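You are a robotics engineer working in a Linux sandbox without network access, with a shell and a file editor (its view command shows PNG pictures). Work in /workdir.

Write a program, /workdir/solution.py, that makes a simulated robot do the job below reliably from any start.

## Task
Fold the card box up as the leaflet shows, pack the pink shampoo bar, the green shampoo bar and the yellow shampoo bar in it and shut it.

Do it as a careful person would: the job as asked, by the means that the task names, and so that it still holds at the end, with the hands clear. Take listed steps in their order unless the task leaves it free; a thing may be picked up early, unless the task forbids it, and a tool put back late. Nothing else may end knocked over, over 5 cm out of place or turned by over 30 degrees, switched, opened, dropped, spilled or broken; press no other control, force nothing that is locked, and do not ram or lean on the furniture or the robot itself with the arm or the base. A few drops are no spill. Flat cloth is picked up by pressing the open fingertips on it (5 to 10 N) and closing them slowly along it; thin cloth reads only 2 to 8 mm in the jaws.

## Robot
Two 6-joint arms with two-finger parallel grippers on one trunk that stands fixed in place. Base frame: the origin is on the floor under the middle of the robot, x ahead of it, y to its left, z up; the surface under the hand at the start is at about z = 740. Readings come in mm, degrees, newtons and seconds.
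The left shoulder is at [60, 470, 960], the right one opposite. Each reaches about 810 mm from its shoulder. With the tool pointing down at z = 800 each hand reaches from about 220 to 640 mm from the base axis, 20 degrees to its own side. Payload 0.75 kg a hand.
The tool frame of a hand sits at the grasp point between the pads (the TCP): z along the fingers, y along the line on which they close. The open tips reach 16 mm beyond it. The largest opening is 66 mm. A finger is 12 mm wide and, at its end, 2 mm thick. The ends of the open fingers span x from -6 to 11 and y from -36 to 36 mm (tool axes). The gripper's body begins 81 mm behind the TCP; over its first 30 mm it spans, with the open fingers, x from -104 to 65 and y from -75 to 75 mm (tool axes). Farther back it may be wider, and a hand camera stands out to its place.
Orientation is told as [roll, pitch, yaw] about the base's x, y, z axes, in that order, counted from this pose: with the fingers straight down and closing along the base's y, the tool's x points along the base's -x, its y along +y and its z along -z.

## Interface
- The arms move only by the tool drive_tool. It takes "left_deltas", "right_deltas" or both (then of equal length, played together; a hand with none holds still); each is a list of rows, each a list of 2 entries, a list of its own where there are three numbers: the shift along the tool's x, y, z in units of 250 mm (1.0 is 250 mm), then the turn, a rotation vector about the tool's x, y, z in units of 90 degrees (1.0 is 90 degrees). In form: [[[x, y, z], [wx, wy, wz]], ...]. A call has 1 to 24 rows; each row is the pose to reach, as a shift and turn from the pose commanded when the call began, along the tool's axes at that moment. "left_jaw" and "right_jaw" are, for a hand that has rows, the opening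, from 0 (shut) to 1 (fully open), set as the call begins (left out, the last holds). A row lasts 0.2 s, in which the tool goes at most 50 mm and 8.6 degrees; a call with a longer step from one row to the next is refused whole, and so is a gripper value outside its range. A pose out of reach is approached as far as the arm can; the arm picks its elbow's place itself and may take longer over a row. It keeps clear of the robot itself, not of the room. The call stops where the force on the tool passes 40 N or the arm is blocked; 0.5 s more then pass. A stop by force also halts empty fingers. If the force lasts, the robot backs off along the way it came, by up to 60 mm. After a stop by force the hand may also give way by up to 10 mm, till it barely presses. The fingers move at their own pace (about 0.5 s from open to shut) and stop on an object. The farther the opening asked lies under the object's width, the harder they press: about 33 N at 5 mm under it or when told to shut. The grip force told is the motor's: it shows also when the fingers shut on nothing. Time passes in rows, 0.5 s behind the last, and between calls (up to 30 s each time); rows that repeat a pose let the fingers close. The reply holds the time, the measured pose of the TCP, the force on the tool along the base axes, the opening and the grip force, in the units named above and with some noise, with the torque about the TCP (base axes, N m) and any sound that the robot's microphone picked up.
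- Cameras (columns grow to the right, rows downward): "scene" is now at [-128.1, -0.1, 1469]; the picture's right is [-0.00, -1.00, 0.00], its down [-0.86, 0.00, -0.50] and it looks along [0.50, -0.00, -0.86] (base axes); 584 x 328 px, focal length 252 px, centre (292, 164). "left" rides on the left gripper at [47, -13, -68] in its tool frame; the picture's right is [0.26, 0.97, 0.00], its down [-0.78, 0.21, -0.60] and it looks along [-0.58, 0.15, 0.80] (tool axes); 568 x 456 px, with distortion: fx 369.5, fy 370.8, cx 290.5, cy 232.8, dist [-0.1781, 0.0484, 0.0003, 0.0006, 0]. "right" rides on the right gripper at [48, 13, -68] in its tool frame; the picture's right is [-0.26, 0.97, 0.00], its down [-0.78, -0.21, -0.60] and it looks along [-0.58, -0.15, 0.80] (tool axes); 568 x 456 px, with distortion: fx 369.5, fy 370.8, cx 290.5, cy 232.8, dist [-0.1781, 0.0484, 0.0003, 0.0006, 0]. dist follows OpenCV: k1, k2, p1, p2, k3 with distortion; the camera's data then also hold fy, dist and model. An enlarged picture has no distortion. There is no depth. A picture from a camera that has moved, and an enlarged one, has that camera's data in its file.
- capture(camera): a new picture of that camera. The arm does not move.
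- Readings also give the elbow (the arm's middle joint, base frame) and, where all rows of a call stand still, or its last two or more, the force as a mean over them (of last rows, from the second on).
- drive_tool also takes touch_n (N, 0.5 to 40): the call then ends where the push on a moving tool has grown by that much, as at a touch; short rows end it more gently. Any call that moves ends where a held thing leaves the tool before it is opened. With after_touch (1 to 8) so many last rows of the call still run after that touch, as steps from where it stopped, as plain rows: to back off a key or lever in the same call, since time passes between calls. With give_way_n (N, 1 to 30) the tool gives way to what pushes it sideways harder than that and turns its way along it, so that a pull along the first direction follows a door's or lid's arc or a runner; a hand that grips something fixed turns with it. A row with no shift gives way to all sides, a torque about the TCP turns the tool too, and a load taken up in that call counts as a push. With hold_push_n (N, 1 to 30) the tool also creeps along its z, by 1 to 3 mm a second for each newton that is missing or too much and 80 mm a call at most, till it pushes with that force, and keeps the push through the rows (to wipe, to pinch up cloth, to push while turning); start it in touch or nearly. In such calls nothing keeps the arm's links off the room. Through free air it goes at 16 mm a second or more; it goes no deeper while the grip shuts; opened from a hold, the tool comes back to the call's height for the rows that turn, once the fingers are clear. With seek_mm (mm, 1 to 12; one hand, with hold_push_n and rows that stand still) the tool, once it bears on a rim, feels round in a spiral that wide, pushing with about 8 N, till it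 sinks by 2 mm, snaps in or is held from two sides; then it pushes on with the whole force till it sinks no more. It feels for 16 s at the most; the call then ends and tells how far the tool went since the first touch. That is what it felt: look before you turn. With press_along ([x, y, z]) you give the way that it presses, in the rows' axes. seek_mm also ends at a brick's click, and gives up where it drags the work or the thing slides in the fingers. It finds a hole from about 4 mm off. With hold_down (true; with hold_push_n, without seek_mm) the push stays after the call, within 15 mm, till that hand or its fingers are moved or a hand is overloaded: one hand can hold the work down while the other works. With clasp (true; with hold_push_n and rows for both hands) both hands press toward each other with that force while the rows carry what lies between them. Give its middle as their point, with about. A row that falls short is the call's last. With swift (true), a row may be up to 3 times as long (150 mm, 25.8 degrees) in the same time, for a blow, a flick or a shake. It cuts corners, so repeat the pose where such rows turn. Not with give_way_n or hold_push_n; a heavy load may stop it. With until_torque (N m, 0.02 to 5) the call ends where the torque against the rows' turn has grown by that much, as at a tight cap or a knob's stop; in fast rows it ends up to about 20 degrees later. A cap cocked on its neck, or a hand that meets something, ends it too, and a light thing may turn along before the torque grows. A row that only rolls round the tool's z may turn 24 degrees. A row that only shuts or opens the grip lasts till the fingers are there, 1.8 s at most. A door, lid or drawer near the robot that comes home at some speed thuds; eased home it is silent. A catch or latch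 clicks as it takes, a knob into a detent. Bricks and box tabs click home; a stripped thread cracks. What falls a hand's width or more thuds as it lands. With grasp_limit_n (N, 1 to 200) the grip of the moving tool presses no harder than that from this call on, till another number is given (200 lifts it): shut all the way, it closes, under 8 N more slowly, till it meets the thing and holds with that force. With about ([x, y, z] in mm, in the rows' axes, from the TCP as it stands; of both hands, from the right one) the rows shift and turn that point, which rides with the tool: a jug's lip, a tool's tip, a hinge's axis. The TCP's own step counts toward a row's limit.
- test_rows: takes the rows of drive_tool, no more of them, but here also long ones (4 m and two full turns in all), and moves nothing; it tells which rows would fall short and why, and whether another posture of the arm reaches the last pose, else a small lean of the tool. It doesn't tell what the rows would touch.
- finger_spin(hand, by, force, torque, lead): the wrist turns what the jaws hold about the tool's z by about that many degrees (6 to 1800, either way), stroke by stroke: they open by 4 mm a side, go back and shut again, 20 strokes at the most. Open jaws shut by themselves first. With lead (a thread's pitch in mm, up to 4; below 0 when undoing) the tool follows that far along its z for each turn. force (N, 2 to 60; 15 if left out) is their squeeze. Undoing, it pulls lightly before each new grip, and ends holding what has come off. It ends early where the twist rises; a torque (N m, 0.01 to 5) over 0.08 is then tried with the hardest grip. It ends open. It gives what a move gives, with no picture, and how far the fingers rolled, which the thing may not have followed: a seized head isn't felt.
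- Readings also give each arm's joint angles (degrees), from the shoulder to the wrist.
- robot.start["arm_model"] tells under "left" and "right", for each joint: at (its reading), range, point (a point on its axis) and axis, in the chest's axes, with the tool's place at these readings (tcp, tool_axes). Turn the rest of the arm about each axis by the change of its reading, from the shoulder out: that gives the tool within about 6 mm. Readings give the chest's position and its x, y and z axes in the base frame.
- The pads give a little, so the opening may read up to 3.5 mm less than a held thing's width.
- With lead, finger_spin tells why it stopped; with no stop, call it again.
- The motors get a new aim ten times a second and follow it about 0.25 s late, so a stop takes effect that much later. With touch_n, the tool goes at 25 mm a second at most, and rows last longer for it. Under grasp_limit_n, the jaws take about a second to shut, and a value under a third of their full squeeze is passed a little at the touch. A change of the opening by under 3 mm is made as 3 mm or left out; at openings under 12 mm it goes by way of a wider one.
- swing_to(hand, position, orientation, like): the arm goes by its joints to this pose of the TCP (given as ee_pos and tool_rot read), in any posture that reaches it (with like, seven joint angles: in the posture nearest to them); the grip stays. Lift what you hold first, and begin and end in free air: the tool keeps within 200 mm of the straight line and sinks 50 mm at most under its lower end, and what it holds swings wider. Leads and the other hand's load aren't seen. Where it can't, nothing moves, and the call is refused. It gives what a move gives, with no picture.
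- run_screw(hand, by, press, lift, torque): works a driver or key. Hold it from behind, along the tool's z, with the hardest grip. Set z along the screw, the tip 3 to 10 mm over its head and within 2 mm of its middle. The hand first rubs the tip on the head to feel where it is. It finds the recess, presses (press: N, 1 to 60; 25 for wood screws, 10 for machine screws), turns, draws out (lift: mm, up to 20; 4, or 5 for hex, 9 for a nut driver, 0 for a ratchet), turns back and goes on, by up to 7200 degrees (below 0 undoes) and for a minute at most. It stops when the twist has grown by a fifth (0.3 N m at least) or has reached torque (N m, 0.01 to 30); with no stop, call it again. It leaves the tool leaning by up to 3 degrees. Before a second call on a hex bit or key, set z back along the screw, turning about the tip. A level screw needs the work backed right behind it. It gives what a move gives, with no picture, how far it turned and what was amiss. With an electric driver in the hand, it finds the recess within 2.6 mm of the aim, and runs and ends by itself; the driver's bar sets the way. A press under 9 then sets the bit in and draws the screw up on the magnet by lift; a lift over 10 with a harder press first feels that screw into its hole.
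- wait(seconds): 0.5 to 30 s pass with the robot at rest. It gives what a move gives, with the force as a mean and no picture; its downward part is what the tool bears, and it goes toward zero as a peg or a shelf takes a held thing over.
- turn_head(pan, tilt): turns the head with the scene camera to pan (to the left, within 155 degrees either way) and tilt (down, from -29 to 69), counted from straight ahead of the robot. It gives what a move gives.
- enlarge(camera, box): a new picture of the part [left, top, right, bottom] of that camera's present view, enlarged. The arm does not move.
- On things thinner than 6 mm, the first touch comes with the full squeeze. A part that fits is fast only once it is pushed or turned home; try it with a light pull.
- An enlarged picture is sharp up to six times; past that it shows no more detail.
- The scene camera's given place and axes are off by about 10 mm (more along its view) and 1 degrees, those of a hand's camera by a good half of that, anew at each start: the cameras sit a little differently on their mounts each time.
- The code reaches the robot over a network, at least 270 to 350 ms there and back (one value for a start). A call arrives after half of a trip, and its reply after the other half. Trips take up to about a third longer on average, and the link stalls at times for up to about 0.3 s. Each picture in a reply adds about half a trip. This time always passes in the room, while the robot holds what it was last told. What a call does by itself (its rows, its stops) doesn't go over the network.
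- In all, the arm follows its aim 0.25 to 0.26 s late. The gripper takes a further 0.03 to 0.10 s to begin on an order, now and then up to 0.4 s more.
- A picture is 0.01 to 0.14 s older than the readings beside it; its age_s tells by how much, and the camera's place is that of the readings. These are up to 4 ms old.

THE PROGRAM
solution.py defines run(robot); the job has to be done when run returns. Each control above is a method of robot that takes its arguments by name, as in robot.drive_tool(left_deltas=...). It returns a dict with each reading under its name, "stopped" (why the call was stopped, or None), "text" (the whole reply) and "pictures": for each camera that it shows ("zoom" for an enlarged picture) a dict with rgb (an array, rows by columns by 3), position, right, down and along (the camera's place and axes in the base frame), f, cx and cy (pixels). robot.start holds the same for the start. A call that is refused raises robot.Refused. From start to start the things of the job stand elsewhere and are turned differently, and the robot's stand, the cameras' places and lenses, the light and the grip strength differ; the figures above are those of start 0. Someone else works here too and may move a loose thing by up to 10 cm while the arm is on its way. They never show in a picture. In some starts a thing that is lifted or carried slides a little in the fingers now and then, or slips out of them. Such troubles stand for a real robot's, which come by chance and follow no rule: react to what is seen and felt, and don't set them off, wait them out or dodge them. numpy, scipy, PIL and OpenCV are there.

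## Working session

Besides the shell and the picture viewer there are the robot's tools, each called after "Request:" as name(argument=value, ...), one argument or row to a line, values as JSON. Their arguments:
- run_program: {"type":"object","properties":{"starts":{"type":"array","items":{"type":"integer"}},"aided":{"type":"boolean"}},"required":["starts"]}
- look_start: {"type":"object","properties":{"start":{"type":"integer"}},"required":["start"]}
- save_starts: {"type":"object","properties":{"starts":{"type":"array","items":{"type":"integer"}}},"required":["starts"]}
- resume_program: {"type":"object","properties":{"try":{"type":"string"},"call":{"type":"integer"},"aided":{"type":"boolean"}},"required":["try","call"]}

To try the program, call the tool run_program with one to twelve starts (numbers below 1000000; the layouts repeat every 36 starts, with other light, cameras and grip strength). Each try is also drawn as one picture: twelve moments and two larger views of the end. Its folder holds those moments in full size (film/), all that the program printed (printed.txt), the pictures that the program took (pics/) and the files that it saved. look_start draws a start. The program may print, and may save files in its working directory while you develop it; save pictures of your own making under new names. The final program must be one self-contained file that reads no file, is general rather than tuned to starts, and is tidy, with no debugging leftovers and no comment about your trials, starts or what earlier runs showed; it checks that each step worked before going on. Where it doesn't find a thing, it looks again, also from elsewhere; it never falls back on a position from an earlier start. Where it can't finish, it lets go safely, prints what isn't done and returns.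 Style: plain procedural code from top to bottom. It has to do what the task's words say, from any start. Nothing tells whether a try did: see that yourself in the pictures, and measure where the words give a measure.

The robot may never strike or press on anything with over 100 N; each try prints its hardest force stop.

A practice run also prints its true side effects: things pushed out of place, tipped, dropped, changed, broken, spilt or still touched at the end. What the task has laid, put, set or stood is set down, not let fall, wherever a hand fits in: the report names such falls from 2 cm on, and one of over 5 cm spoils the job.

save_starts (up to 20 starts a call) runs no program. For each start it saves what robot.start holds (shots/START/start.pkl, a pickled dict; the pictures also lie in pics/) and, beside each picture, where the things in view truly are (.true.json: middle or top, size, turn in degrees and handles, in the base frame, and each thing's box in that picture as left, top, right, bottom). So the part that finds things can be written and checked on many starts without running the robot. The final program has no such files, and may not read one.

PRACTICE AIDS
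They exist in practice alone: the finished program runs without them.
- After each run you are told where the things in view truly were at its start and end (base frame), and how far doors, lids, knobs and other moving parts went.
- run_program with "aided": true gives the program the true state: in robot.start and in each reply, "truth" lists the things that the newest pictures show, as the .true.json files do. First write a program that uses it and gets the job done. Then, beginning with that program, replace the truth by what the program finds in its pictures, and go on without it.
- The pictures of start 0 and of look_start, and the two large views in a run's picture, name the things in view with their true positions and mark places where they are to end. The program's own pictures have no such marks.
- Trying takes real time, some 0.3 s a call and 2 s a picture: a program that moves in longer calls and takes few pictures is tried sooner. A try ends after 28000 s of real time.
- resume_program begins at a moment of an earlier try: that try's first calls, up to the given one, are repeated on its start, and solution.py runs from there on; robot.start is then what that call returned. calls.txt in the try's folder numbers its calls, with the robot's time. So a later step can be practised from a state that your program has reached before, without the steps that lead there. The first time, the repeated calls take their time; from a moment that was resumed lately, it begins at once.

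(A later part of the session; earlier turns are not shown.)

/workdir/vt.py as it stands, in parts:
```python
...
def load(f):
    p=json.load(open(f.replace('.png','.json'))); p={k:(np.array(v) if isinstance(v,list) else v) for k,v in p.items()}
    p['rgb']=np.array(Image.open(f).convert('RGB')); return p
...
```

```bash
cd /workdir; export OMP_NUM_THREADS=1 OPENBLAS_NUM_THREADS=1; cat > t32.py <<'EOF'
"t32.py RUN n0 n1: read force, planned push, wrist angle"
from vt import *
L=pickle.load(open(sorted(glob.glob(f'runs/{sys.argv[1]}*'),key=len)[0]+'/log.pkl','rb')); a,b=map(int,sys.argv[2:4])
for e in L:
    if e['kind']=='move' and a<=e['n']<=b:
        print(e['n'],e['hand'][0],e['who'],'F',np.round(e['F']),'|%.0f|'%np.linalg.norm(e['F']),'push',np.round(e['push']),'q',e['read'].round(),'w %.0f'%e['w'])
EOF
python3 t32.py 093_start174 461 468; echo; python3 t32.py 093_start178 181 188; echo; python3 t32.py 093_start159 191 197; echo; python3 t32.py 093_start170 803 810; cat > t33.py <<'EOF'
"t33.py RUN..: largest read forces per try"
from vt import *
for r in sorted(sum((glob.glob(f'runs/{a}*/log.pkl') for a in sys.argv[1:]),[])):
    M={}
    for e in pickle.load(open(r,'rb')):
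        if e['kind']=='move': w=e['who'].split(':')[0]; M[w]=max(M.get(w,0),np.linalg.norm(e['F']))
    print(r[5:-8],' '.join('%s %.0f'%kv for kv in sorted(M.items(),key=lambda kv:-kv[1])[:4]))
EOF
python3 t33.py 089 093
```

```text
461 r feel_level:1141 F [-10.  -7.  31.] |34| push [ -0.  -0. -19.] q [ 38.  20. 131.  -1.  28. -47.] w 65
462 r stroke:1166 F [-9. -7. 28.] |30| push [  1.   0. -19.] q [ 37.  21. 130.  -1.  29. -47.] w 52
463 r stroke:1178 F [-7. -3. 24.] |25| push [  3.   0. -19.] q [ 27.  34. 106.  15.  66. -69.] w 39
465 r stroke:1189 F [-2. -2. 17.] |17| push [-0. -0. -9.] q [ 27.  34. 106.  16.  67. -69.] w 41
467 r let_go:1959 F [-2.  0.  4.] |4| push [0. 0. 0.] q [ 27.  33. 106.  16.  68. -69.] w 65
468 r let_go:1960 F [-1.  0. -4.] |5| push [0. 0. 0.] q [ 26.  31. 102.  15.  73. -68.] w 66

181 r feel_level:1141 F [-7. -7. 28.] |30| push [ -0.  -0. -19.] q [ 47.  22. 126.  -1.  31. -34.] w 66
182 r stroke:1166 F [-14.  -8.  31.] |34| push [  1.   0. -19.] q [ 47.  23. 126.  -0.  32. -35.] w 65
183 r stroke:1178 F [-5. -3. 20.] |21| push [  3.   0. -19.] q [ 34.  35. 104.  23.  67. -63.] w 50
185 r stroke:1189 F [-2. -3. 13.] |13| push [-0. -0. -9.] q [ 34.  35. 104.  23.  68. -63.] w 53
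187 r let_go:1959 F [-1. -1. -1.] |2| push [0. 0. 0.] q [ 34.  35. 104.  23.  69. -63.] w 65
188 r let_go:1960 F [-2. -0. -5.] |5| push [0. 0. 0.] q [ 33.  32.  99.  22.  75. -62.] w 66

191 r stroke:1164 F [ 0.  1. 22.] |22| push [ -0.  -0. -19.] q [ 42.  29. 112.  -0.  40. -50.] w 58
192 r stroke:1166 F [ 3.  2. 13.] |14| push [  1.  -0. -19.] q [ 41.  30. 111.  -0.  39. -51.] w 35
193 r stroke:1178 F [-9. -0. 24.] |26| push [  3.  -0. -19.] q [ 29.  53.  75.  19.  91. -68.] w 21
194 r stroke:1184 F [-14.  -4.  24.] |28| push [  5.  -0. -17.] q [ 29.  53.  74.  19.  92. -68.] w 16
196 r let_go:1959 F [ 4.  2. -3.] |5| push [0. 0. 0.] q [ 29.  53.  73.  19.  93. -68.] w 21
197 r let_go:1960 F [-8. -4.  1.] |9| push [0. 0. 0.] q [ 28.  53.  66.  19.  98. -68.] w 21

803 r bring_lid_over:1901 F [-0. -0.  5.] |5| push [ 0.  2. -1.] q [ 45.  18. 111.  59.  33.   1.] w 66
804 r bring_lid_over:1902 F [0. 1. 5.] |5| push [ 0.  2. -1.] q [ 41.  19. 119.  77.  34. -21.] w 0
805 r bring_lid_over:1907 F [ -8. -12.  11.] |18| push [ 0.  1. -2.] q [ 42.  24. 117.  85.  32. -29.] w 0
806 l shut_lid:1920 F [-5. 15. 19.] |25| push [ -0.  -4. -10.] q [52. 36. 94. 38. 30. 21.] w 8
807 r shut_lid:1922 F [-13. -20.  22.] |33| push [ 0.  1. -3.] q [ 42.  25. 117.  86.  32. -30.] w 0
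809 r let_go:1959 F [ 2.  2. -3.] |4| push [0. 0. 0.] q [ 43.  26. 117.  87.  32. -31.] w 14
810 r let_go:1960 F [ 5.  4. -4.] |8| push [0. 0. 0.] q [ 39.  19. 120.  82.  35. -28.] w 14
089_start18 stroke 36 feel_level 32 roll_over 24 shut_lid 23
089_start19 feel_level 33 stroke 32 roll_over 26 lean_on 23
089_start2 stroke 33 feel_level 32 roll_over 30 shut_lid 28
089_start20 feel_level 35 stroke 34 shut_lid 30 bring_lid_over 21
089_start22 stroke 36 feel_level 35 take_bar 31 pack_bar 29
089_start25 stroke 33 feel_level 32 shut_lid 25 roll_over 21
089_start28 stroke 33 feel_level 33 shut_lid 28 bring_lid_over 23
089_start29 stroke 36 shut_lid 32 feel_level 31 roll_over 27
089_start32 feel_level 32 stroke 32 shut_lid 28 roll_over 22
089_start33 feel_level 36 stroke 35 shut_lid 29 bring_lid_over 26
089_start34 stroke 36 feel_level 33 lean_on 24 bend_hook 21
089_start5 feel_level 33 stroke 32 shut_lid 26 roll_over 22
093_start149 stroke 35 feel_level 32 shut_lid 31 bring_lid_over 20
093_start151 stroke 32 feel_level 31 shut_lid 28 roll_over 25
093_start155 feel_level 32 stroke 31 roll_over 27 bring_lid_over 25
093_start156 shut_lid 31 stroke 31 roll_over 30 feel_level 30
093_start157 stroke 32 feel_level 30 shut_lid 27 roll_over 26
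093_start159 stroke 31 feel_level 30 roll_over 27 shut_lid 26
093_start161 feel_level 31 stroke 31 roll_over 26 shut_lid 25
093_start163 stroke 34 feel_level 33 shut_lid 28 lean_on 23
093_start170 feel_level 36 stroke 33 shut_lid 33 roll_over 23
093_start174 feel_level 34 stroke 33 shut_lid 31 roll_over 26
093_start177 stroke 33 feel_level 33 lean_on 24 roll_over 23
093_start178 stroke 34 feel_level 34 shut_lid 33 roll_over 27
```

```bash
cd /workdir; ls; wc -l src/*; cat src/7_run.py
```

```text
b1.py
b2.py
b3.py
b4.py
bak
build.py
cal.pkl
dbg.py
dev
e.py
e1.py
ed.py
ends.py
geo.py
h1.py
lay.py
m.png
mock.py
mont.py
mv.py
p1.py
pics
res.py
runs
shots
solution.py
src
st.py
start0
t.py
t10.py
t11.py
t12.py
t13.py
t14.py
t15.py
t16.py
t17.py
t18.py
t19.py
t2.py
t20.py
t21.py
t22.py
t23.py
t24.py
t25.py
t26.py
t27.py
t28.py
t29.py
t3.py
t30.py
t31.py
t32.py
t33.py
t4.py
t5.py
t6.py
t7.py
t8.py
t9.py
top.py
v1.py
v2.py
v3.py
vt.py
  337 src/1_arm.py
  342 src/2_sight.py
  253 src/3_look.py
  380 src/4_fold.py
  253 src/5_front.py
  303 src/6_pack.py
  131 src/7_run.py
  100 src/dev.py
   13 src/x1.py
    3 src/x2.py
 2115 total


# ---------------------------------------------------------------- shutting the lid

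SHUT = dict(back=87.5, lid=94, flap=85)


def lid_angle(crease):
    """The lid's angle, from the place of the fingertip that bears on it."""
    return heading(tip_place(crease, 1) - (0, 46.6)) % 360 - 90


def is_shut():
    """A lid that is not down leaves a bar in sight, or else hides the edge of the far side."""
    box.angle.update(SHUT)
    picture = scene_picture(corners(box.p, box.yaw), 30)
    places = [search(picture, rig.scene_pose, 30, [box.yaw + turn]) for turn in range(-9, 10, 3)]
    fits = [refine(picture, rig.scene_pose, *place, box.angle, spread((8, 8, 3), creases=1.5))
            for place in places + [(box.p, box.yaw)]]
    bars = [find_bar(picture, rig.scene_pose, colour) for colour in COLOURS]
    far = MARKS.panel == NAMES.index(('side', -1))
    return not any(bars) and any(fit.quality > .75 and far[fit.matched].sum() > .7 * far[fit.shown].sum()
                                 for fit in filter(None, fits))


def bring_lid_over(crease, back, lid):
    """Push back wall and lid up until the flap has come out from between the fingers, and on with
    them shut.  A lid that leans over the box already is pushed low down, to stand the wall up first."""
    if back + lid < 75:
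        hover, start = astride_flap(crease, np.clip(back + lid, 30, 38))
        travel('right', hover, jaw=OPEN, grasp_limit_n=200)
        path = [(a, 10, 2, 116) for a in range(30, 91, 12)] + [(90, 20, 2, 116), (90, 30, 2, 108), (90, 40, 2, 92)]
        drive('right', [start] + [behind_lid(crease, *step) for step in path], hold=1)
        drive('right', [behind_lid(crease, 90, 40, 2, 88, opening, -46) for opening in (44, 22, 0)], jaw=0, hold=1)
    else:
        p, R, _ = behind_lid(crease, back, lid - 10, 0, 35, 0, -46)
        travel('right', (p - 80 * R[:, 2], R), jaw=0, grasp_limit_n=200)
        drive('right', [behind_lid(crease, a, 45, 3, 35, 0, -46) for a in np.linspace(back - 10, 90, 6)], hold=1)
    drive('right', [behind_lid(crease, 90, a, 2, 80, 0, -46) for a in (50, 57, 63)], hold=1)


def shut_lid():
    """The right hand brings the lid over.  The left one holds the front wall and, with its upper
    finger, turns the flap in behind it."""
    if 'lid' in doubted() and is_shut():
        return
    keep_in_reach()
    pin, crease = pin_front(0), lid_crease()
    expect([dict(back=back, lid=lid, flap=68) for back in range(30, 91, 6) for lid in range(0, 85, 6)])
    bring_lid_over(crease, box.angle['back'], box.angle['lid'])
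    holding = force(pin, -4, -10)
    drive('left', [outer_tip(pin, 0, 48, -tilt, 9) for tilt in (40, 34, 29)], push=holding)
    for lid, push in ((68, 3), (74, 4), (78, 5)):
        go('right', behind_lid(crease, 90, lid, push, 80, 0, -46))
    for opening, tilt in ((9, 29), (13, 34), (17, 38), (22, 41)):
        if lid_angle(crease) > 77:
            break
        go('left', outer_tip(pin, 0, 48, -tilt, opening), jaw=opening, push=holding, hold=1)
        go('right', behind_lid(crease, 90, lid_angle(crease) + 7, 5, 80, 0, -46), hold=1)
    go('left', outer_tip(pin, 0, 48, -40, 0), jaw=0, push=-8 * UP)
    unpin_front(pin)
    park('left')
    if lid_angle(crease) > 75:
        drive('right', [behind_lid(crease, 90, 84, 5, 80, 0, -46), behind_lid(crease, 90, 90, 6, 80, 0, -46)], hold=15)
    for by in (10, 30, 80):
        rise('right', by)
    park('right')
    call('wait', seconds=5)
    if not is_shut():
        raise Trouble('the lid does not stay shut')


# ---------------------------------------------------------------- the job

def get_ready():
    for hand in HANDS:
        settle(hand)
        park(hand)
    calibrate()
    x = corners(box.p, box.yaw)[:, 0]
    job.near, job.far = x.min(), max(512, x.max() + 12)


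def let_go():
    """Open both hands and draw them back, first the one that moved last while the other still holds."""
    for hand in sorted(HANDS, key=lambda hand: hand != rig.last):
        for _ in range(3):
            try:
                p, R = pose(hand)
                if p[2] < TABLE + 220:
                    go(hand, (p, R), jaw=min(OPEN, width(hand) + 14), hold=2)
                    go(hand, (p - 35 * R[:, 2], R))
                    go(hand, (p - 35 * R[:, 2] + 50 * UP, R), jaw=OPEN, hold=2)
                settle(hand)
                park(hand)
                break
            except Trouble:
                restart(hand, read_pose(hand))


STEPS = [('find the box', get_ready),
         ('find the bars and make room', make_room),
         ('raise one side', raise_first_side),
         ('raise the other side', raise_other_side),
         ('fold the ears in', fold_ears),
         ('bend the inner wall', bend_hook),
         ('roll the front wall over', roll_front),
         ('fold the far wing', lambda: fold_wing(-1)),
         ('fold the near wing', lambda: fold_wing(1)),
         ('lift the flap', lift_flap),
         ('raise the back wall', raise_back_wall),
         ('pack the bars', pack_bars),
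         ('shut the lid', shut_lid),
         ('put the board back', return_board)]


def run(robot):
    warnings.filterwarnings('ignore', 'Gimbal lock')
    rig.robot, rig.reading = robot, dict(robot.start)
    for k, (what, step) in enumerate(STEPS):
        for _ in range(4):
            try:
                step()
                break
            except Trouble as trouble:
                print(f'Trying to {what}: {trouble}.')
                let_go()
        else:
            print('Not done: ' + ', '.join(what for what, _ in STEPS[k:]) + '.')
            return
    print('The box is folded, packed and shut.')
```

```bash
cd /workdir; cat src/1_arm.py; cat src/5_front.py
```

```text
"""Fold the card box as its leaflet shows, pack the three shampoo bars in it and shut it.

Lengths are in mm, angles in degrees and forces in newtons.  A pose is (position, rotation matrix).
The box frame lies in the middle of the base on the table: u runs along the front wall, v toward
the lid and z up.
"""
import itertools
import warnings
from types import SimpleNamespace

import cv2
import numpy as np
from scipy.optimize import least_squares
from scipy.spatial.transform import Rotation


class Trouble(Exception):
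    """A step did not go as planned."""


# ---------------------------------------------------------------- vectors and rotations

UP = np.array([0., 0., 1.])
DOWN = np.diag([-1., 1., -1.])
TABLE = 740.


def vec(*values):
    return np.array(values, float)


def unit(v):
    return np.asarray(v, float) / np.linalg.norm(v)


def sin(a):
    return np.sin(np.radians(a))


def cos(a):
    return np.cos(np.radians(a))


def heading(d):
    return np.degrees(np.arctan2(d[1], d[0]))


def wrap(a):
    return (a + 180) % 360 - 180


def rot(w):
    """Matrix of a rotation vector."""
    return cv2.Rodrigues(np.radians(np.asarray(w, float)))[0]


def rotvec(R):
    return np.degrees(Rotation.from_matrix(R).as_rotvec())


def axes(z, y):
    """Tool axes with the fingers along z, closing as nearly along y as can be."""
    z = unit(z)
    y = unit(y - z * (y @ z))
    return np.column_stack([np.cross(y, z), y, z])


def between(a, b, step, turn):
    """Evenly spaced poses that lead from a to b."""
    w = rotvec(b[1] @ a[1].T)
    n = int(np.ceil(max(np.linalg.norm(b[0] - a[0]) / step, np.linalg.norm(w) / turn, 1e-6)))
    return [(a[0] + (b[0] - a[0]) * k / n, rot(w * k / n) @ a[1]) for k in range(1, n + 1)]


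# ---------------------------------------------------------------- arm model

HANDS = ('left', 'right')
SIGN = {'left': 1, 'right': -1}
SHOULDER = {hand: vec(60, 470 * SIGN[hand], 960) for hand in HANDS}
PARK = {hand: SHOULDER[hand] + (250, 0, 70) for hand in HANDS}
JOINT_LOW = vec(-175, -104, 2, -175, -105, -175)
JOINT_HIGH = vec(175, 70, 178, 175, 126, 175)
FRICTION = vec(.22, .75, .55, .25, .22, .3)
STIFFNESS = vec(80, 200, 240, 55, 110, 20)
LAST_LINK = np.array([[0, 0, 1.], [0, 1, 0], [-1, 0, 0]])
TIP = 16.
OPEN = 66.


def forward(hand, q):
    """Pose of the TCP, and a point on each joint's axis with its direction."""
    s = SIGN[hand]
    joint_axes = np.array([[0, 0, -s], [0, 1, 0], [0, 1, 0], [-s, 0, 0], [0, 1, 0], [-s, 0, 0]])
    links = [SHOULDER[hand], (0, 0, 0), (59.55, 0, 300), (0, 0, 0), (300, 0, 0), (0, 0, 0)]
    p, R, points, directions = np.zeros(3), np.eye(3), [], []
    for link, axis, angle in zip(links, joint_axes, q - vec(0, 0, 90, 0, 0, 0)):
        p = p + R @ link
        points.append(p)
        directions.append(R @ axis)
        R = R @ rot(axis * angle)
    return p + R[:, 0] * 199.7, R @ LAST_LINK, np.array(points), np.array(directions)


def inverse(hand, p, R):
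    """Joint angles with the wrist bent down, or None where the arm is too short."""
    s = SIGN[hand]
    wrist = p - R[:, 2] * 199.7 - SHOULDER[hand]
    upper, d = np.hypot(59.55, 300), np.linalg.norm(wrist)
    if not 60 < d < upper + 299.5:
        return None
    swing, rise = heading(wrist), np.degrees(np.arcsin(wrist[2] / d))
    high = rise + np.degrees(np.arccos((upper ** 2 + d * d - 9e4) / (2 * upper * d)))
    low = rise - np.degrees(np.arccos((9e4 + d * d - upper ** 2) / (600 * d)))
    rest = (rot(UP * swing) @ rot((0, -low, 0))).T @ R @ LAST_LINK.T
    a, b, c = Rotation.from_matrix(rest).as_euler('XYX', degrees=True)
    return vec(-s * swing, 78.773 - high, 11.227 + high - low, -s * a, b, -s * c)


def nearest_joints(hand, p, R, q):
    """Joint angles for a pose, found from a posture close to it."""
    for _ in range(25):
        at, facing, points, directions = forward(hand, q)
        error = np.r_[p - at, 200 * np.radians(rotvec(R @ facing.T))]
        if np.abs(error).max() < .02:
            break
        J = np.vstack([np.cross(directions, at - points).T, 200 * directions.T])
        q = q + np.degrees(np.linalg.solve(J.T @ J + 25 * np.eye(6), J.T @ error))
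    return q


def leeway(hand, p, R):
    """Degrees left to the nearest joint limit; below zero where the pose is out of reach."""
    q = inverse(hand, p, R)
    if q is None:
        return -99.
    return min((q - arms[hand].offset - JOINT_LOW).min(), (JOINT_HIGH + arms[hand].offset - q).min())


def comfortable(hand, p, R):
    """Whether a pose is well within reach, with a bent wrist and the gripper clear of the robot's plate."""
    q = inverse(hand, p, R)
    body = p + np.array([(0, 75, -96), (0, -75, -96), (65, 0, -81), (-65, 0, -81), (0, 48, -35), (0, -48, -35)]) @ R.T
    return (q is not None and np.all((q > JOINT_LOW + 3)[:5] & (q < JOINT_HIGH - 3)[:5]) and q[4] > 13
            and np.all((body[:, 0] > 188) | (body[:, 2] > 880))
            and all(np.linalg.norm(p[:2] - at[:2]) > 25 or abs(p[2] - at[2]) > 80 for at in arms[hand].barred))


def lead(hand, q, way, push):
    """How far the soft joints' command must lead them: for weight, friction and a push of the tips."""
    p, R, points, directions = forward(hand, q)

    def torque(at, force):
        return np.cross(directions, (at - points) / 1000) @ force

    elbow, wrist, gripper = (torque(at, -9.81 * UP) for at in (points[2], points[4], p - R @ (15, 0, 110)))
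    sag = (vec(0, .144, 0, 0, 0, 0) * elbow + vec(0, .072, .09, 0, 0, 0) * wrist
           + vec(0, .104, .13, .585, .052, 0) * gripper)
    return FRICTION * way - sag + np.degrees(torque(p + TIP * R[:, 2], push) / STIFFNESS)


# ---------------------------------------------------------------- readings and motion

rig = SimpleNamespace(robot=None, reading={}, clicks=0, last=None, scene=None, scene_pose=None)
arms = {hand: SimpleNamespace(offset=np.zeros(6), mount=np.zeros(6), sent=None, aim=None, q=None,
                              way=np.zeros(6), stopped=False, barred=[]) for hand in HANDS}
NO_PUSH = np.zeros(3)


def call(control, **arguments):
    """Use one of the robot's controls and keep what it reads."""
    try:
        reply = getattr(rig.robot, control)(**arguments)
    except rig.robot.Refused as refusal:
        raise Trouble(f'{control} was refused: {refusal}') from None
    rig.reading.update(reply)
    rig.clicks += sum(line.count('click') for line in reply['text'].splitlines() if 'heard' in line)
    return reply


def read_pose(hand):
    turned = Rotation.from_euler('xyz', rig.reading[hand + '_tool_rot'], degrees=True)
    return vec(*rig.reading[hand + '_ee_pos']), turned.as_matrix() @ DOWN


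def read_joints(hand):
    return nearest_joints(hand, *read_pose(hand), np.delete(rig.reading[hand + '_joint angles'], 2))


def pose(hand):
    """Where the TCP truly is, after calibration."""
    return forward(hand, read_joints(hand) + arms[hand].offset)[:2]


def width(hand):
    return rig.reading[hand + '_width']


def fingertip(hand, side=0):
    p, R = pose(hand)
    return p + R @ (0, side * width(hand) / 2, TIP)


def tips_at(point, R, side=0, opening=0):
    """The pose that puts one fingertip (side 1 or -1), or the middle between both, on a point."""
    return point - R @ (0, side * opening / 2, TIP), R


def restart(hand, sent):
    """Go on from where the hand is now."""
    arm = arms[hand]
    arm.sent, arm.aim, arm.q, arm.way = sent, pose(hand), read_joints(hand) + arm.offset, np.zeros(6)


def settle(hand):
    """Send a known pose, since rows count from the last one sent.  Only for a hand in free air."""
    p, R = read_pose(hand)
    p = p + 15 * UP
    angles = Rotation.from_matrix(R @ DOWN).as_euler('xyz', degrees=True)
    call('swing_to', hand=hand, position=p.tolist(), orientation=angles.tolist())
    arms[hand].stopped = False
    restart(hand, (p, R))


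def plan_rows(hand, path, push, step, turn, still):
    """The commands that lead the true TCP along a path, each with the state that it leaves."""
    arm = arms[hand]
    sent, aim, q, way, rows = arm.sent, arm.aim, arm.q, arm.way, []
    for point in path:
        for aim in between(aim, point, step, turn):
            if leeway(hand, *aim) <= 0:
                raise Trouble(f'the {hand} hand does not reach {aim[0].round()}')
            goal = inverse(hand, *aim)
            if goal[4] < 12 or abs(goal[3] - q[3]) > 60:
                goal = nearest_joints(hand, *aim, q)
            way = way / 2 if still else np.clip(way + (goal - q) * 4, -1, 1)
            q = goal
            ahead = lead(hand, q, way, point[2] if len(point) > 2 else push)
            for sent in between(sent, forward(hand, q - arm.offset + ahead), 48, 8.4):
                rows.append((sent, aim, q, way))
    return rows


def send(hand, poses, **options):
    """Command up to 24 poses.  Returns why the call was stopped, if it was; the commands of both
    hands are then their measured poses."""
    p, R = arms[hand].sent
    options[hand + '_deltas'] = [[((at - p) @ R / 250).tolist(), (rotvec(R.T @ facing) / 90).tolist()]
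                                 for at, facing in poses]
    reply = call('drive_tool', **options)
    arms[hand].sent = poses[-1]
    stopped = reply['stopped'] or next((key for key in reply if 'out of reach' in key), None)
    for each in HANDS if stopped else ():
        p, R = read_pose(each)
        arms[each].sent, arms[each].stopped = (p + 2 * UP, R), True
    return stopped


def drive(hand, path, jaw=None, push=NO_PUSH, hold=0, step=30, turn=6, still=False, **options):
    """Move through poses; a third entry of a pose, or push, is the force that the tips exert."""
    arm, other, rig.last = arms[hand], HANDS[hand == 'left'], hand
    rows = plan_rows(hand, path, push, step, turn, still)
    rows += rows[-1:] * hold
    if jaw is not None:
        options[hand + '_jaw'] = float(np.clip(jaw / OPEN, 0, 1))
    while rows:
        holding = arms[other].sent
        stopped = send(hand, [sent for sent, *_ in rows[:24]], **options)
        if not stopped:
            _, arm.aim, arm.q, arm.way = rows[:24][-1]
            rows = rows[24:]
        elif 'left the tool' in stopped:
            # Sprung card that eases in the jaws ends a call as a lost load would; the path goes on.
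            if not parked(other):
                send(other, between(arms[other].sent, holding, 4, 2))
            done = max(1, int(stopped.split('row ')[1].split()[0]) - 1)
            last = rows[done - 1]
            rows = [(sent, *last[1:]) for sent in between(arm.sent, last[0], 48, 8.4)] + rows[done:]
        else:
            if 'out of reach' in stopped:
                arm.barred.append(rows[:24][-1][1][0])
            for each in HANDS:
                restart(each, arms[each].sent)
            raise Trouble(f'the {hand} hand was stopped: {stopped}')


def go(hand, goal, **options):
    drive(hand, [goal], **options)


def grip(hand, opening, rows=3, **options):
    go(hand, arms[hand].aim, jaw=opening, hold=rows - 1, **options)


def within_reach(hand, p, R):
    """A pose, drawn toward the shoulder as far as need be."""
    inward = unit((SHOULDER[hand] - p) * (1, 1, 0))
    return next((p + inward * d for d in range(0, 100, 4) if leeway(hand, p + inward * d, R) > .5), p), R


def rise(hand, by):
    go(hand, within_reach(hand, pose(hand)[0] + by * UP, arms[hand].aim[1]))


def press(hand, goal, force):
    """Land on something and build the push up gently."""
    p, R = goal
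    ramp = [(p, R, -UP * f) for f in np.linspace(0, force, 6)[1:]]
    drive(hand, [(p + 1.5 * UP, R)] + ramp, hold=1, still=True)


def travel(hand, goal, **options):
    """A long move by the joints that never sinks under its lower end."""
    if leeway(hand, *goal) <= 0:
        raise Trouble(f'the {hand} hand does not reach {goal[0].round()}')
    if arms[hand].stopped and parked(hand):
        settle(hand)
    start, end = arms[hand].q, inverse(hand, *goal)
    poses = [forward(hand, q)[:2] for q in np.linspace(start, end, int(np.abs(end - start).max() / 3) + 2)]
    floor = min(poses[0][0][2], goal[0][2])
    poses = [(vec(p[0], p[1], max(p[2], floor)), R) for p, R in poses]
    path = poses[:1]
    for here, ahead in zip(poses[1:], poses[2:]):
        if len(between(path[-1], ahead, 38, 7.2)) > 1:
            path.append(here)
    drive(hand, path[1:] + poses[-1:], step=40, turn=7.5, **options)


def parked(hand):
    return np.linalg.norm(arms[hand].aim[0] - PARK[hand]) < 30


def park(hand):
    """Wait high in front of the shoulder, clear of the other hand and of the head's view."""
    if arms[hand].aim[0][2] < TABLE + 150:
        travel(hand, forward(hand, arms[hand].q - vec(0, 14, 0, 0, 0, 0))[:2])
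    if not parked(hand):
        travel(hand, (PARK[hand], DOWN), jaw=OPEN, grasp_limit_n=200)


# ---------------------------------------------------------------- the front wall and its roll-over

ROLLED = dict(front=89, top=82, inner=97)


def hook_angle():
    return box.angle['top'] + box.angle['inner']


def scoop(crease, angle, radius, tilt, opening, push):
    """The outer fingertip under a panel at this angle, pushing it on."""
    return (*outer_tip(crease, *HINGE + turned(angle, radius, -CARD / 2), tilt, opening),
            force(crease, *turned(angle, 0, push)))


def bend_hook():
    """Bend the inner wall up against the front wall, so that it will fold inward later."""
    def left_crease():
        return crease_at('left', 25, -118, (0, -1), (1, 0))

    look()
    poses = [('left', outer_tip(left_crease(), x, z, -42, 26)) for x, z in ((60, 4), (-10, 45))]
    room = [WHOLE, (-30, 70, -190, -150, 0), (-50, 100, -240, -150, 12)]
    bring((372, -215), stroke_poses(0, -120, (0, -1), 45, 30) + poses, room)
    for _ in range(7):
        if hook_angle() > 8.5:
            break
        expect(sweep('top', -2, 50))
        stroke(crease_at('right', 0, -120, (0, -1)), 45, hook_angle(), 30, 0)
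        look_at_crease(0, -120, (0, -1))
    else:
        raise Trouble('the inner wall does not lift')
    if hook_angle() < 55:
        lean_on('right', (-15, -94), (0, -1), 38, 15)
        seen_from_hand('left', (25, -120, 10), tilted(left_crease(), -42))
        crease = left_crease()
        expect(sweep('top', 0, 96))
        travel('left', outer_tip(crease, 60, 70, -42, 26), jaw=26, grasp_limit_n=200)
        drive('left', [outer_tip(crease, x, 4, -42, 26) for x in (60, 36)])
        drive('left', [scoop(crease, angle, 36, -42, 26, 6) for angle in np.linspace(12, 128, 13)], hold=16)
        drive('left', [outer_tip(crease, x, z, -42, 26) for x, z in ((-10, 45), (20, 55), (60, 70))])
        park('left')
        rise('right', 70)
        look_at_crease(0, -120, (0, -1))
    if hook_angle() < 55:
        raise Trouble('the inner wall does not stay bent')


def hook_pinch(crease, wall, hook, radius=24):
    """The pose that pinches the bent inner wall, which points this way, with the front wall at an angle."""
    return inner_tip(crease, *HINGE + turned(wall, 45.1) + turned(hook, radius), hook - 90, 0)


def stand_front_wall(crease):
    """Get a fingertip under the front wall and push it upright.  Returns the push that this takes."""
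    wall, hook = box.angle['front'], hook_angle()
    if wall < 11:
        travel('left', hook_pinch(crease, wall, wall + hook, 85), jaw=34, grasp_limit_n=200)
        go('left', hook_pinch(crease, wall, wall + hook))
        grip('left', 0, 4)
        drive('left', [hook_pinch(crease, a, hook + 30 * a / 45) for a in np.linspace(0, 45, 8)[1:]],
              push=4 * UP, hold=15)
        go('left', hook_pinch(crease, 20, hook + 15))
        grip('left', OPEN)
        wall = 13
    else:
        travel('left', outer_tip(crease, 62, 90, -20, OPEN), jaw=OPEN, grasp_limit_n=200)
    x, z = np.maximum(HINGE + turned(wall - 12, 36), 5)
    drive('left', [outer_tip(crease, 62, z + 20, -20, OPEN), outer_tip(crease, 54, z, -38, OPEN),
                   outer_tip(crease, x, z, -38, OPEN)])
    drive('left', [scoop(crease, a, 33, -38, OPEN, 6) for a in np.linspace(wall + 5, 90, 10)], hold=1)
    push = 6
    for _ in range(3):
        short = tip_place(crease, 1)[0] - CARD / 2
        if short < 1:
            break
        push = min(14, push + max(1.5, .8 * short))
        go('left', outer_tip(crease, 1.5, 34.5, -38, OPEN), push=force(crease, -push, 0), still=True, hold=1)
    return push


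def roll_over(crease, push):
    """With the outer tip against the upright wall, fold the inner wall down with the inner tip and
    squeeze the two together, rocking the hand until the tabs are in their slots."""
    go('left', outer_tip(crease, 1.5, 34, -50, OPEN), push=force(crease, -push, 0))
    go('left', outer_tip(crease, 1.5, 34, -50, 48), push=force(crease, -push, 0), jaw=48, hold=1)
    for bend, z, inward, down in ((80, 32, .8 * push, 2), (95, 31, .6 * push, 4), (110, 29, 3, 7)):
        flat = 6.8 * (bend > 90)
        gap = vec(1.5, z) - (-flat, 46.6) - turned(90 + bend, 37 - flat, -CARD / 2)
        opening = np.hypot(*gap)
        go('left', outer_tip(crease, 1.5, z, heading(gap), opening), push=force(crease, -inward, -down),
           jaw=opening, hold=1, turn=4)
    go('left', outer_tip(crease, 1.5, 26, -2, opening), push=force(crease, -2, -12), hold=1, turn=4)
    closing = ((24, 0, 35), (21, 2, 31), (18, 3, 27), (16, 4, 23), (14, 5, 20))
    drive('left', [outer_tip(crease, 1.5, *step) for step in closing], jaw=0, grasp_limit_n=7, push=-12 * UP, hold=4)
    for _ in range(3):
        if rig.clicks >= 2:
            break
        z = tip_place(crease, 1)[1]
        go('left', outer_tip(crease, 1.5, z, 5, min(18, width('left'))), jaw=0, grasp_limit_n=200, push=-6 * UP, hold=3)
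        for _ in range(4):
            opening = max(10, width('left') - 5)
            go('left', outer_tip(crease, 1.5, z, -9, opening), turn=3, hold=1)
            go('left', outer_tip(crease, 1.5, z, 6, opening), turn=3, hold=1, push=-4 * UP)
            if width('left') < 11:
                break
        if rig.clicks < 2:
            opening = width('left') + 6
            go('left', outer_tip(crease, 3, 3, 5, opening), jaw=opening, push=-6 * UP, hold=2)
    for x, opening in ((6, 22), (15, 50)):
        go('left', outer_tip(crease, x, 18, 6 - opening / 12, opening), jaw=opening, hold=1)
    go('left', outer_tip(crease, 15, 80, -10, 50))


def front_is_rolled():
    if rig.clicks >= 2:
        expect([ROLLED])
    look()
    return rig.clicks >= 2 and box.angle['front'] > 83 and hook_angle() > 165


def roll_front():
    """The right hand holds the base while the left one stands the front wall up and rolls it over."""
    def left_crease():
        return crease_at('left', 15, -71.5, (0, -1), (1, 0))

    if front_is_rolled():
        return
    poses = [('left', outer_tip(left_crease(), *step)) for step in ((1.5, 6, 6, 22), (54, 5, -38, OPEN))]
    poses.append(('right', inner_tip(crease_at('right', -15, 40, (0, -1)), 0, CARD, 30, 0)))
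    room = [(-102, 102, -128, 290, 0), (-102, 102, -140, 0, 12), (-15, 45, -138, 0, 0), (-20, 50, -182, 0, 12)]
    bring((350, -95), poses, room)
    lean_on('right', (-15, 40), (0, -1), 30, 16)
    seen_from_hand('left', (15, -100, 20), tilted(left_crease(), -20))
    crease = left_crease()
    expect([dict(front=wall, top=top, inner=inner) for wall in range(0, 85, 4)
            for top, inner in ((65, 3), (80, 10), (85, 35), (85, 65))] + [ROLLED])
    roll_over(crease, stand_front_wall(crease))
    park('left')
    rise('right', 90)
    if not front_is_rolled():
        raise Trouble('the tabs are not in their slots')


# ---------------------------------------------------------------- wings, flap and back wall

def fold_wing(s):
    """With the lid still flat on the table, fold one of its wings square."""
    look()
    bring((390 + 20 * s, -115 + 25 * s), stroke_poses(92.3 * s, 196, (s, 0), 35.7, 36), [BUILT])
    fold_up(('wing', s), 92.3 * s, 196, (s, 0), 35.7, 87, 36, 4)


def lift_flap():
    """Lift the flap just enough to take it by its faces; it has to keep its spring."""
    look()
    bring((385, -110), stroke_poses(0, 249.6, (0, 1), 36.7, 30), [BUILT])
    fold_up('flap', 0, 249.6, (0, 1), 36.7, 37, 30, 0)


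def front_crease():
    return crease_at('left', 0, -68, (0, -1), (1, 0))


def lid_crease():
    return crease_at('right', 0, 71.5, (0, 1))


def pin_front(over):
    """Hold the box down by its front wall, with the left hand leaning out of the lid's way.  The tip
    stands on the wall, or reaches this far over it so that the finger bears with its back."""
    seen_from_hand('left', (0, -40, 30), tilted(front_crease(), -40))
    crease, z = front_crease(), 48 - over / 4
    travel('left', outer_tip(crease, 0, 110, -46, 9), jaw=9, grasp_limit_n=200)
    go('left', outer_tip(crease, -over, z + 7, -46, 9), step=15)
    press('left', outer_tip(crease, -over, z, -46, 9), 9)
    if tip_place(crease, 1)[1] < z - 4 - over / 4:
        raise Trouble('the top of the front wall was missed')
    return crease


def unpin_front(crease):
    drive('left', [outer_tip(crease, x, z, -42, width('left')) for x, z in ((8, 57), (80, 95))])


def flap_pinch(crease, back, flap, radius=22, lid=0):
    """The pose that pinches the flap, which points this way, with the back wall at an angle."""
    at = HINGE + turned(back, 45.1) + turned(back + lid, 133) + turned(flap, radius)
    return inner_tip(crease, *at, flap - 90, 0)


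def behind_lid(crease, back, lid, push=2, radius=116, opening=OPEN, tilt=-42):
    """The outer fingertip on the outside of the lid, pushing it shut."""
    at = HINGE + turned(back, 45.1) + turned(back + lid, radius, -CARD / 2)
    return (*outer_tip(crease, *at, tilt, opening), force(crease, *turned(back + lid, 0, push)))


def astride_flap(crease, angle):
    """A straight way in behind a lid at this angle for the open fingers, one on either side of the flap."""
    p, R, _ = behind_lid(crease, angle - 12, 0)
    return [(p - 95 * R[:, 2], R), (p, R)]


def packing_poses():
    """The poses of packing and shutting that ask most of the arms."""
    poses = [('left', bar_pose(u - 8, lean, height)) for u, lean in zip(SLOTS, (12, 26, 32)) for height in (0, 60)]
    return poses + [('left', outer_tip(front_crease(), 0, 48, -29, 9)),
                    ('right', behind_lid(lid_crease(), 90, 80, 0, 80, 0, -46)[:2])]


def bring_to_pack(*more):
    bring((max(330, job.near + 70), -60), packing_poses() + list(more), [BUILT, (-40, 40, -100, 0, 12)])


def keep_in_reach():
    """Look at the built box, and fetch it back if it has been pushed too far."""
    look()
    if min(leeway(hand, *goal) for hand, goal in packing_poses()) < 0:
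        bring_to_pack()


def raise_back_wall():
    """Bend the flap, lift the lid by it and push the back wall upright.  It springs half way back,
    which leaves the box open for packing."""
    look()
    bring_to_pack(('right', flap_pinch(lid_crease(), 0, 40)), ('right', flap_pinch(lid_crease(), 66, 133)))
    back, lid = box.angle['back'], box.angle['lid']
    if back > 33:
        return
    pin, crease, flap = pin_front(15), lid_crease(), back + lid + box.angle['flap']
    expect([dict(back=a, lid=b, flap=c) for a in range(0, 60, 2) for b in (0, 28) for c in (50, 61)])
    travel('right', flap_pinch(crease, back, flap, 80, lid), jaw=34, grasp_limit_n=200)
    go('right', flap_pinch(crease, back, flap, lid=lid))
    grip('right', 0, 4)
    if width('right') < 1:
        raise Trouble('the flap was missed')
    drive('right', [flap_pinch(crease, back, a) for a in np.linspace(flap, min(133, back + 122), 9)[1:]], hold=8)
    go('right', flap_pinch(crease, back, back + 90))
    drive('right', [flap_pinch(crease, a, 67 + a) for a in np.linspace(back, 66, 9)], hold=10)
    drive('right', [flap_pinch(crease, a, 67 + a) for a in (52, 34)])
    grip('right', OPEN)
    rise('right', 45)
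    upright = [behind_lid(crease, a, 10) for a in range(30, 91, 10)] + [behind_lid(crease, 90, 15)]
    drive('right', astride_flap(crease, 28) + upright, hold=10)
    drive('right', [behind_lid(crease, a, 5) for a in range(80, 29, -10)] + astride_flap(crease, 37)[::-1])
    rise('left', 8)
    unpin_front(pin)
    park('left')
    look()
    if box.angle['back'] < 24:
        raise Trouble('the back wall did not rise')
```

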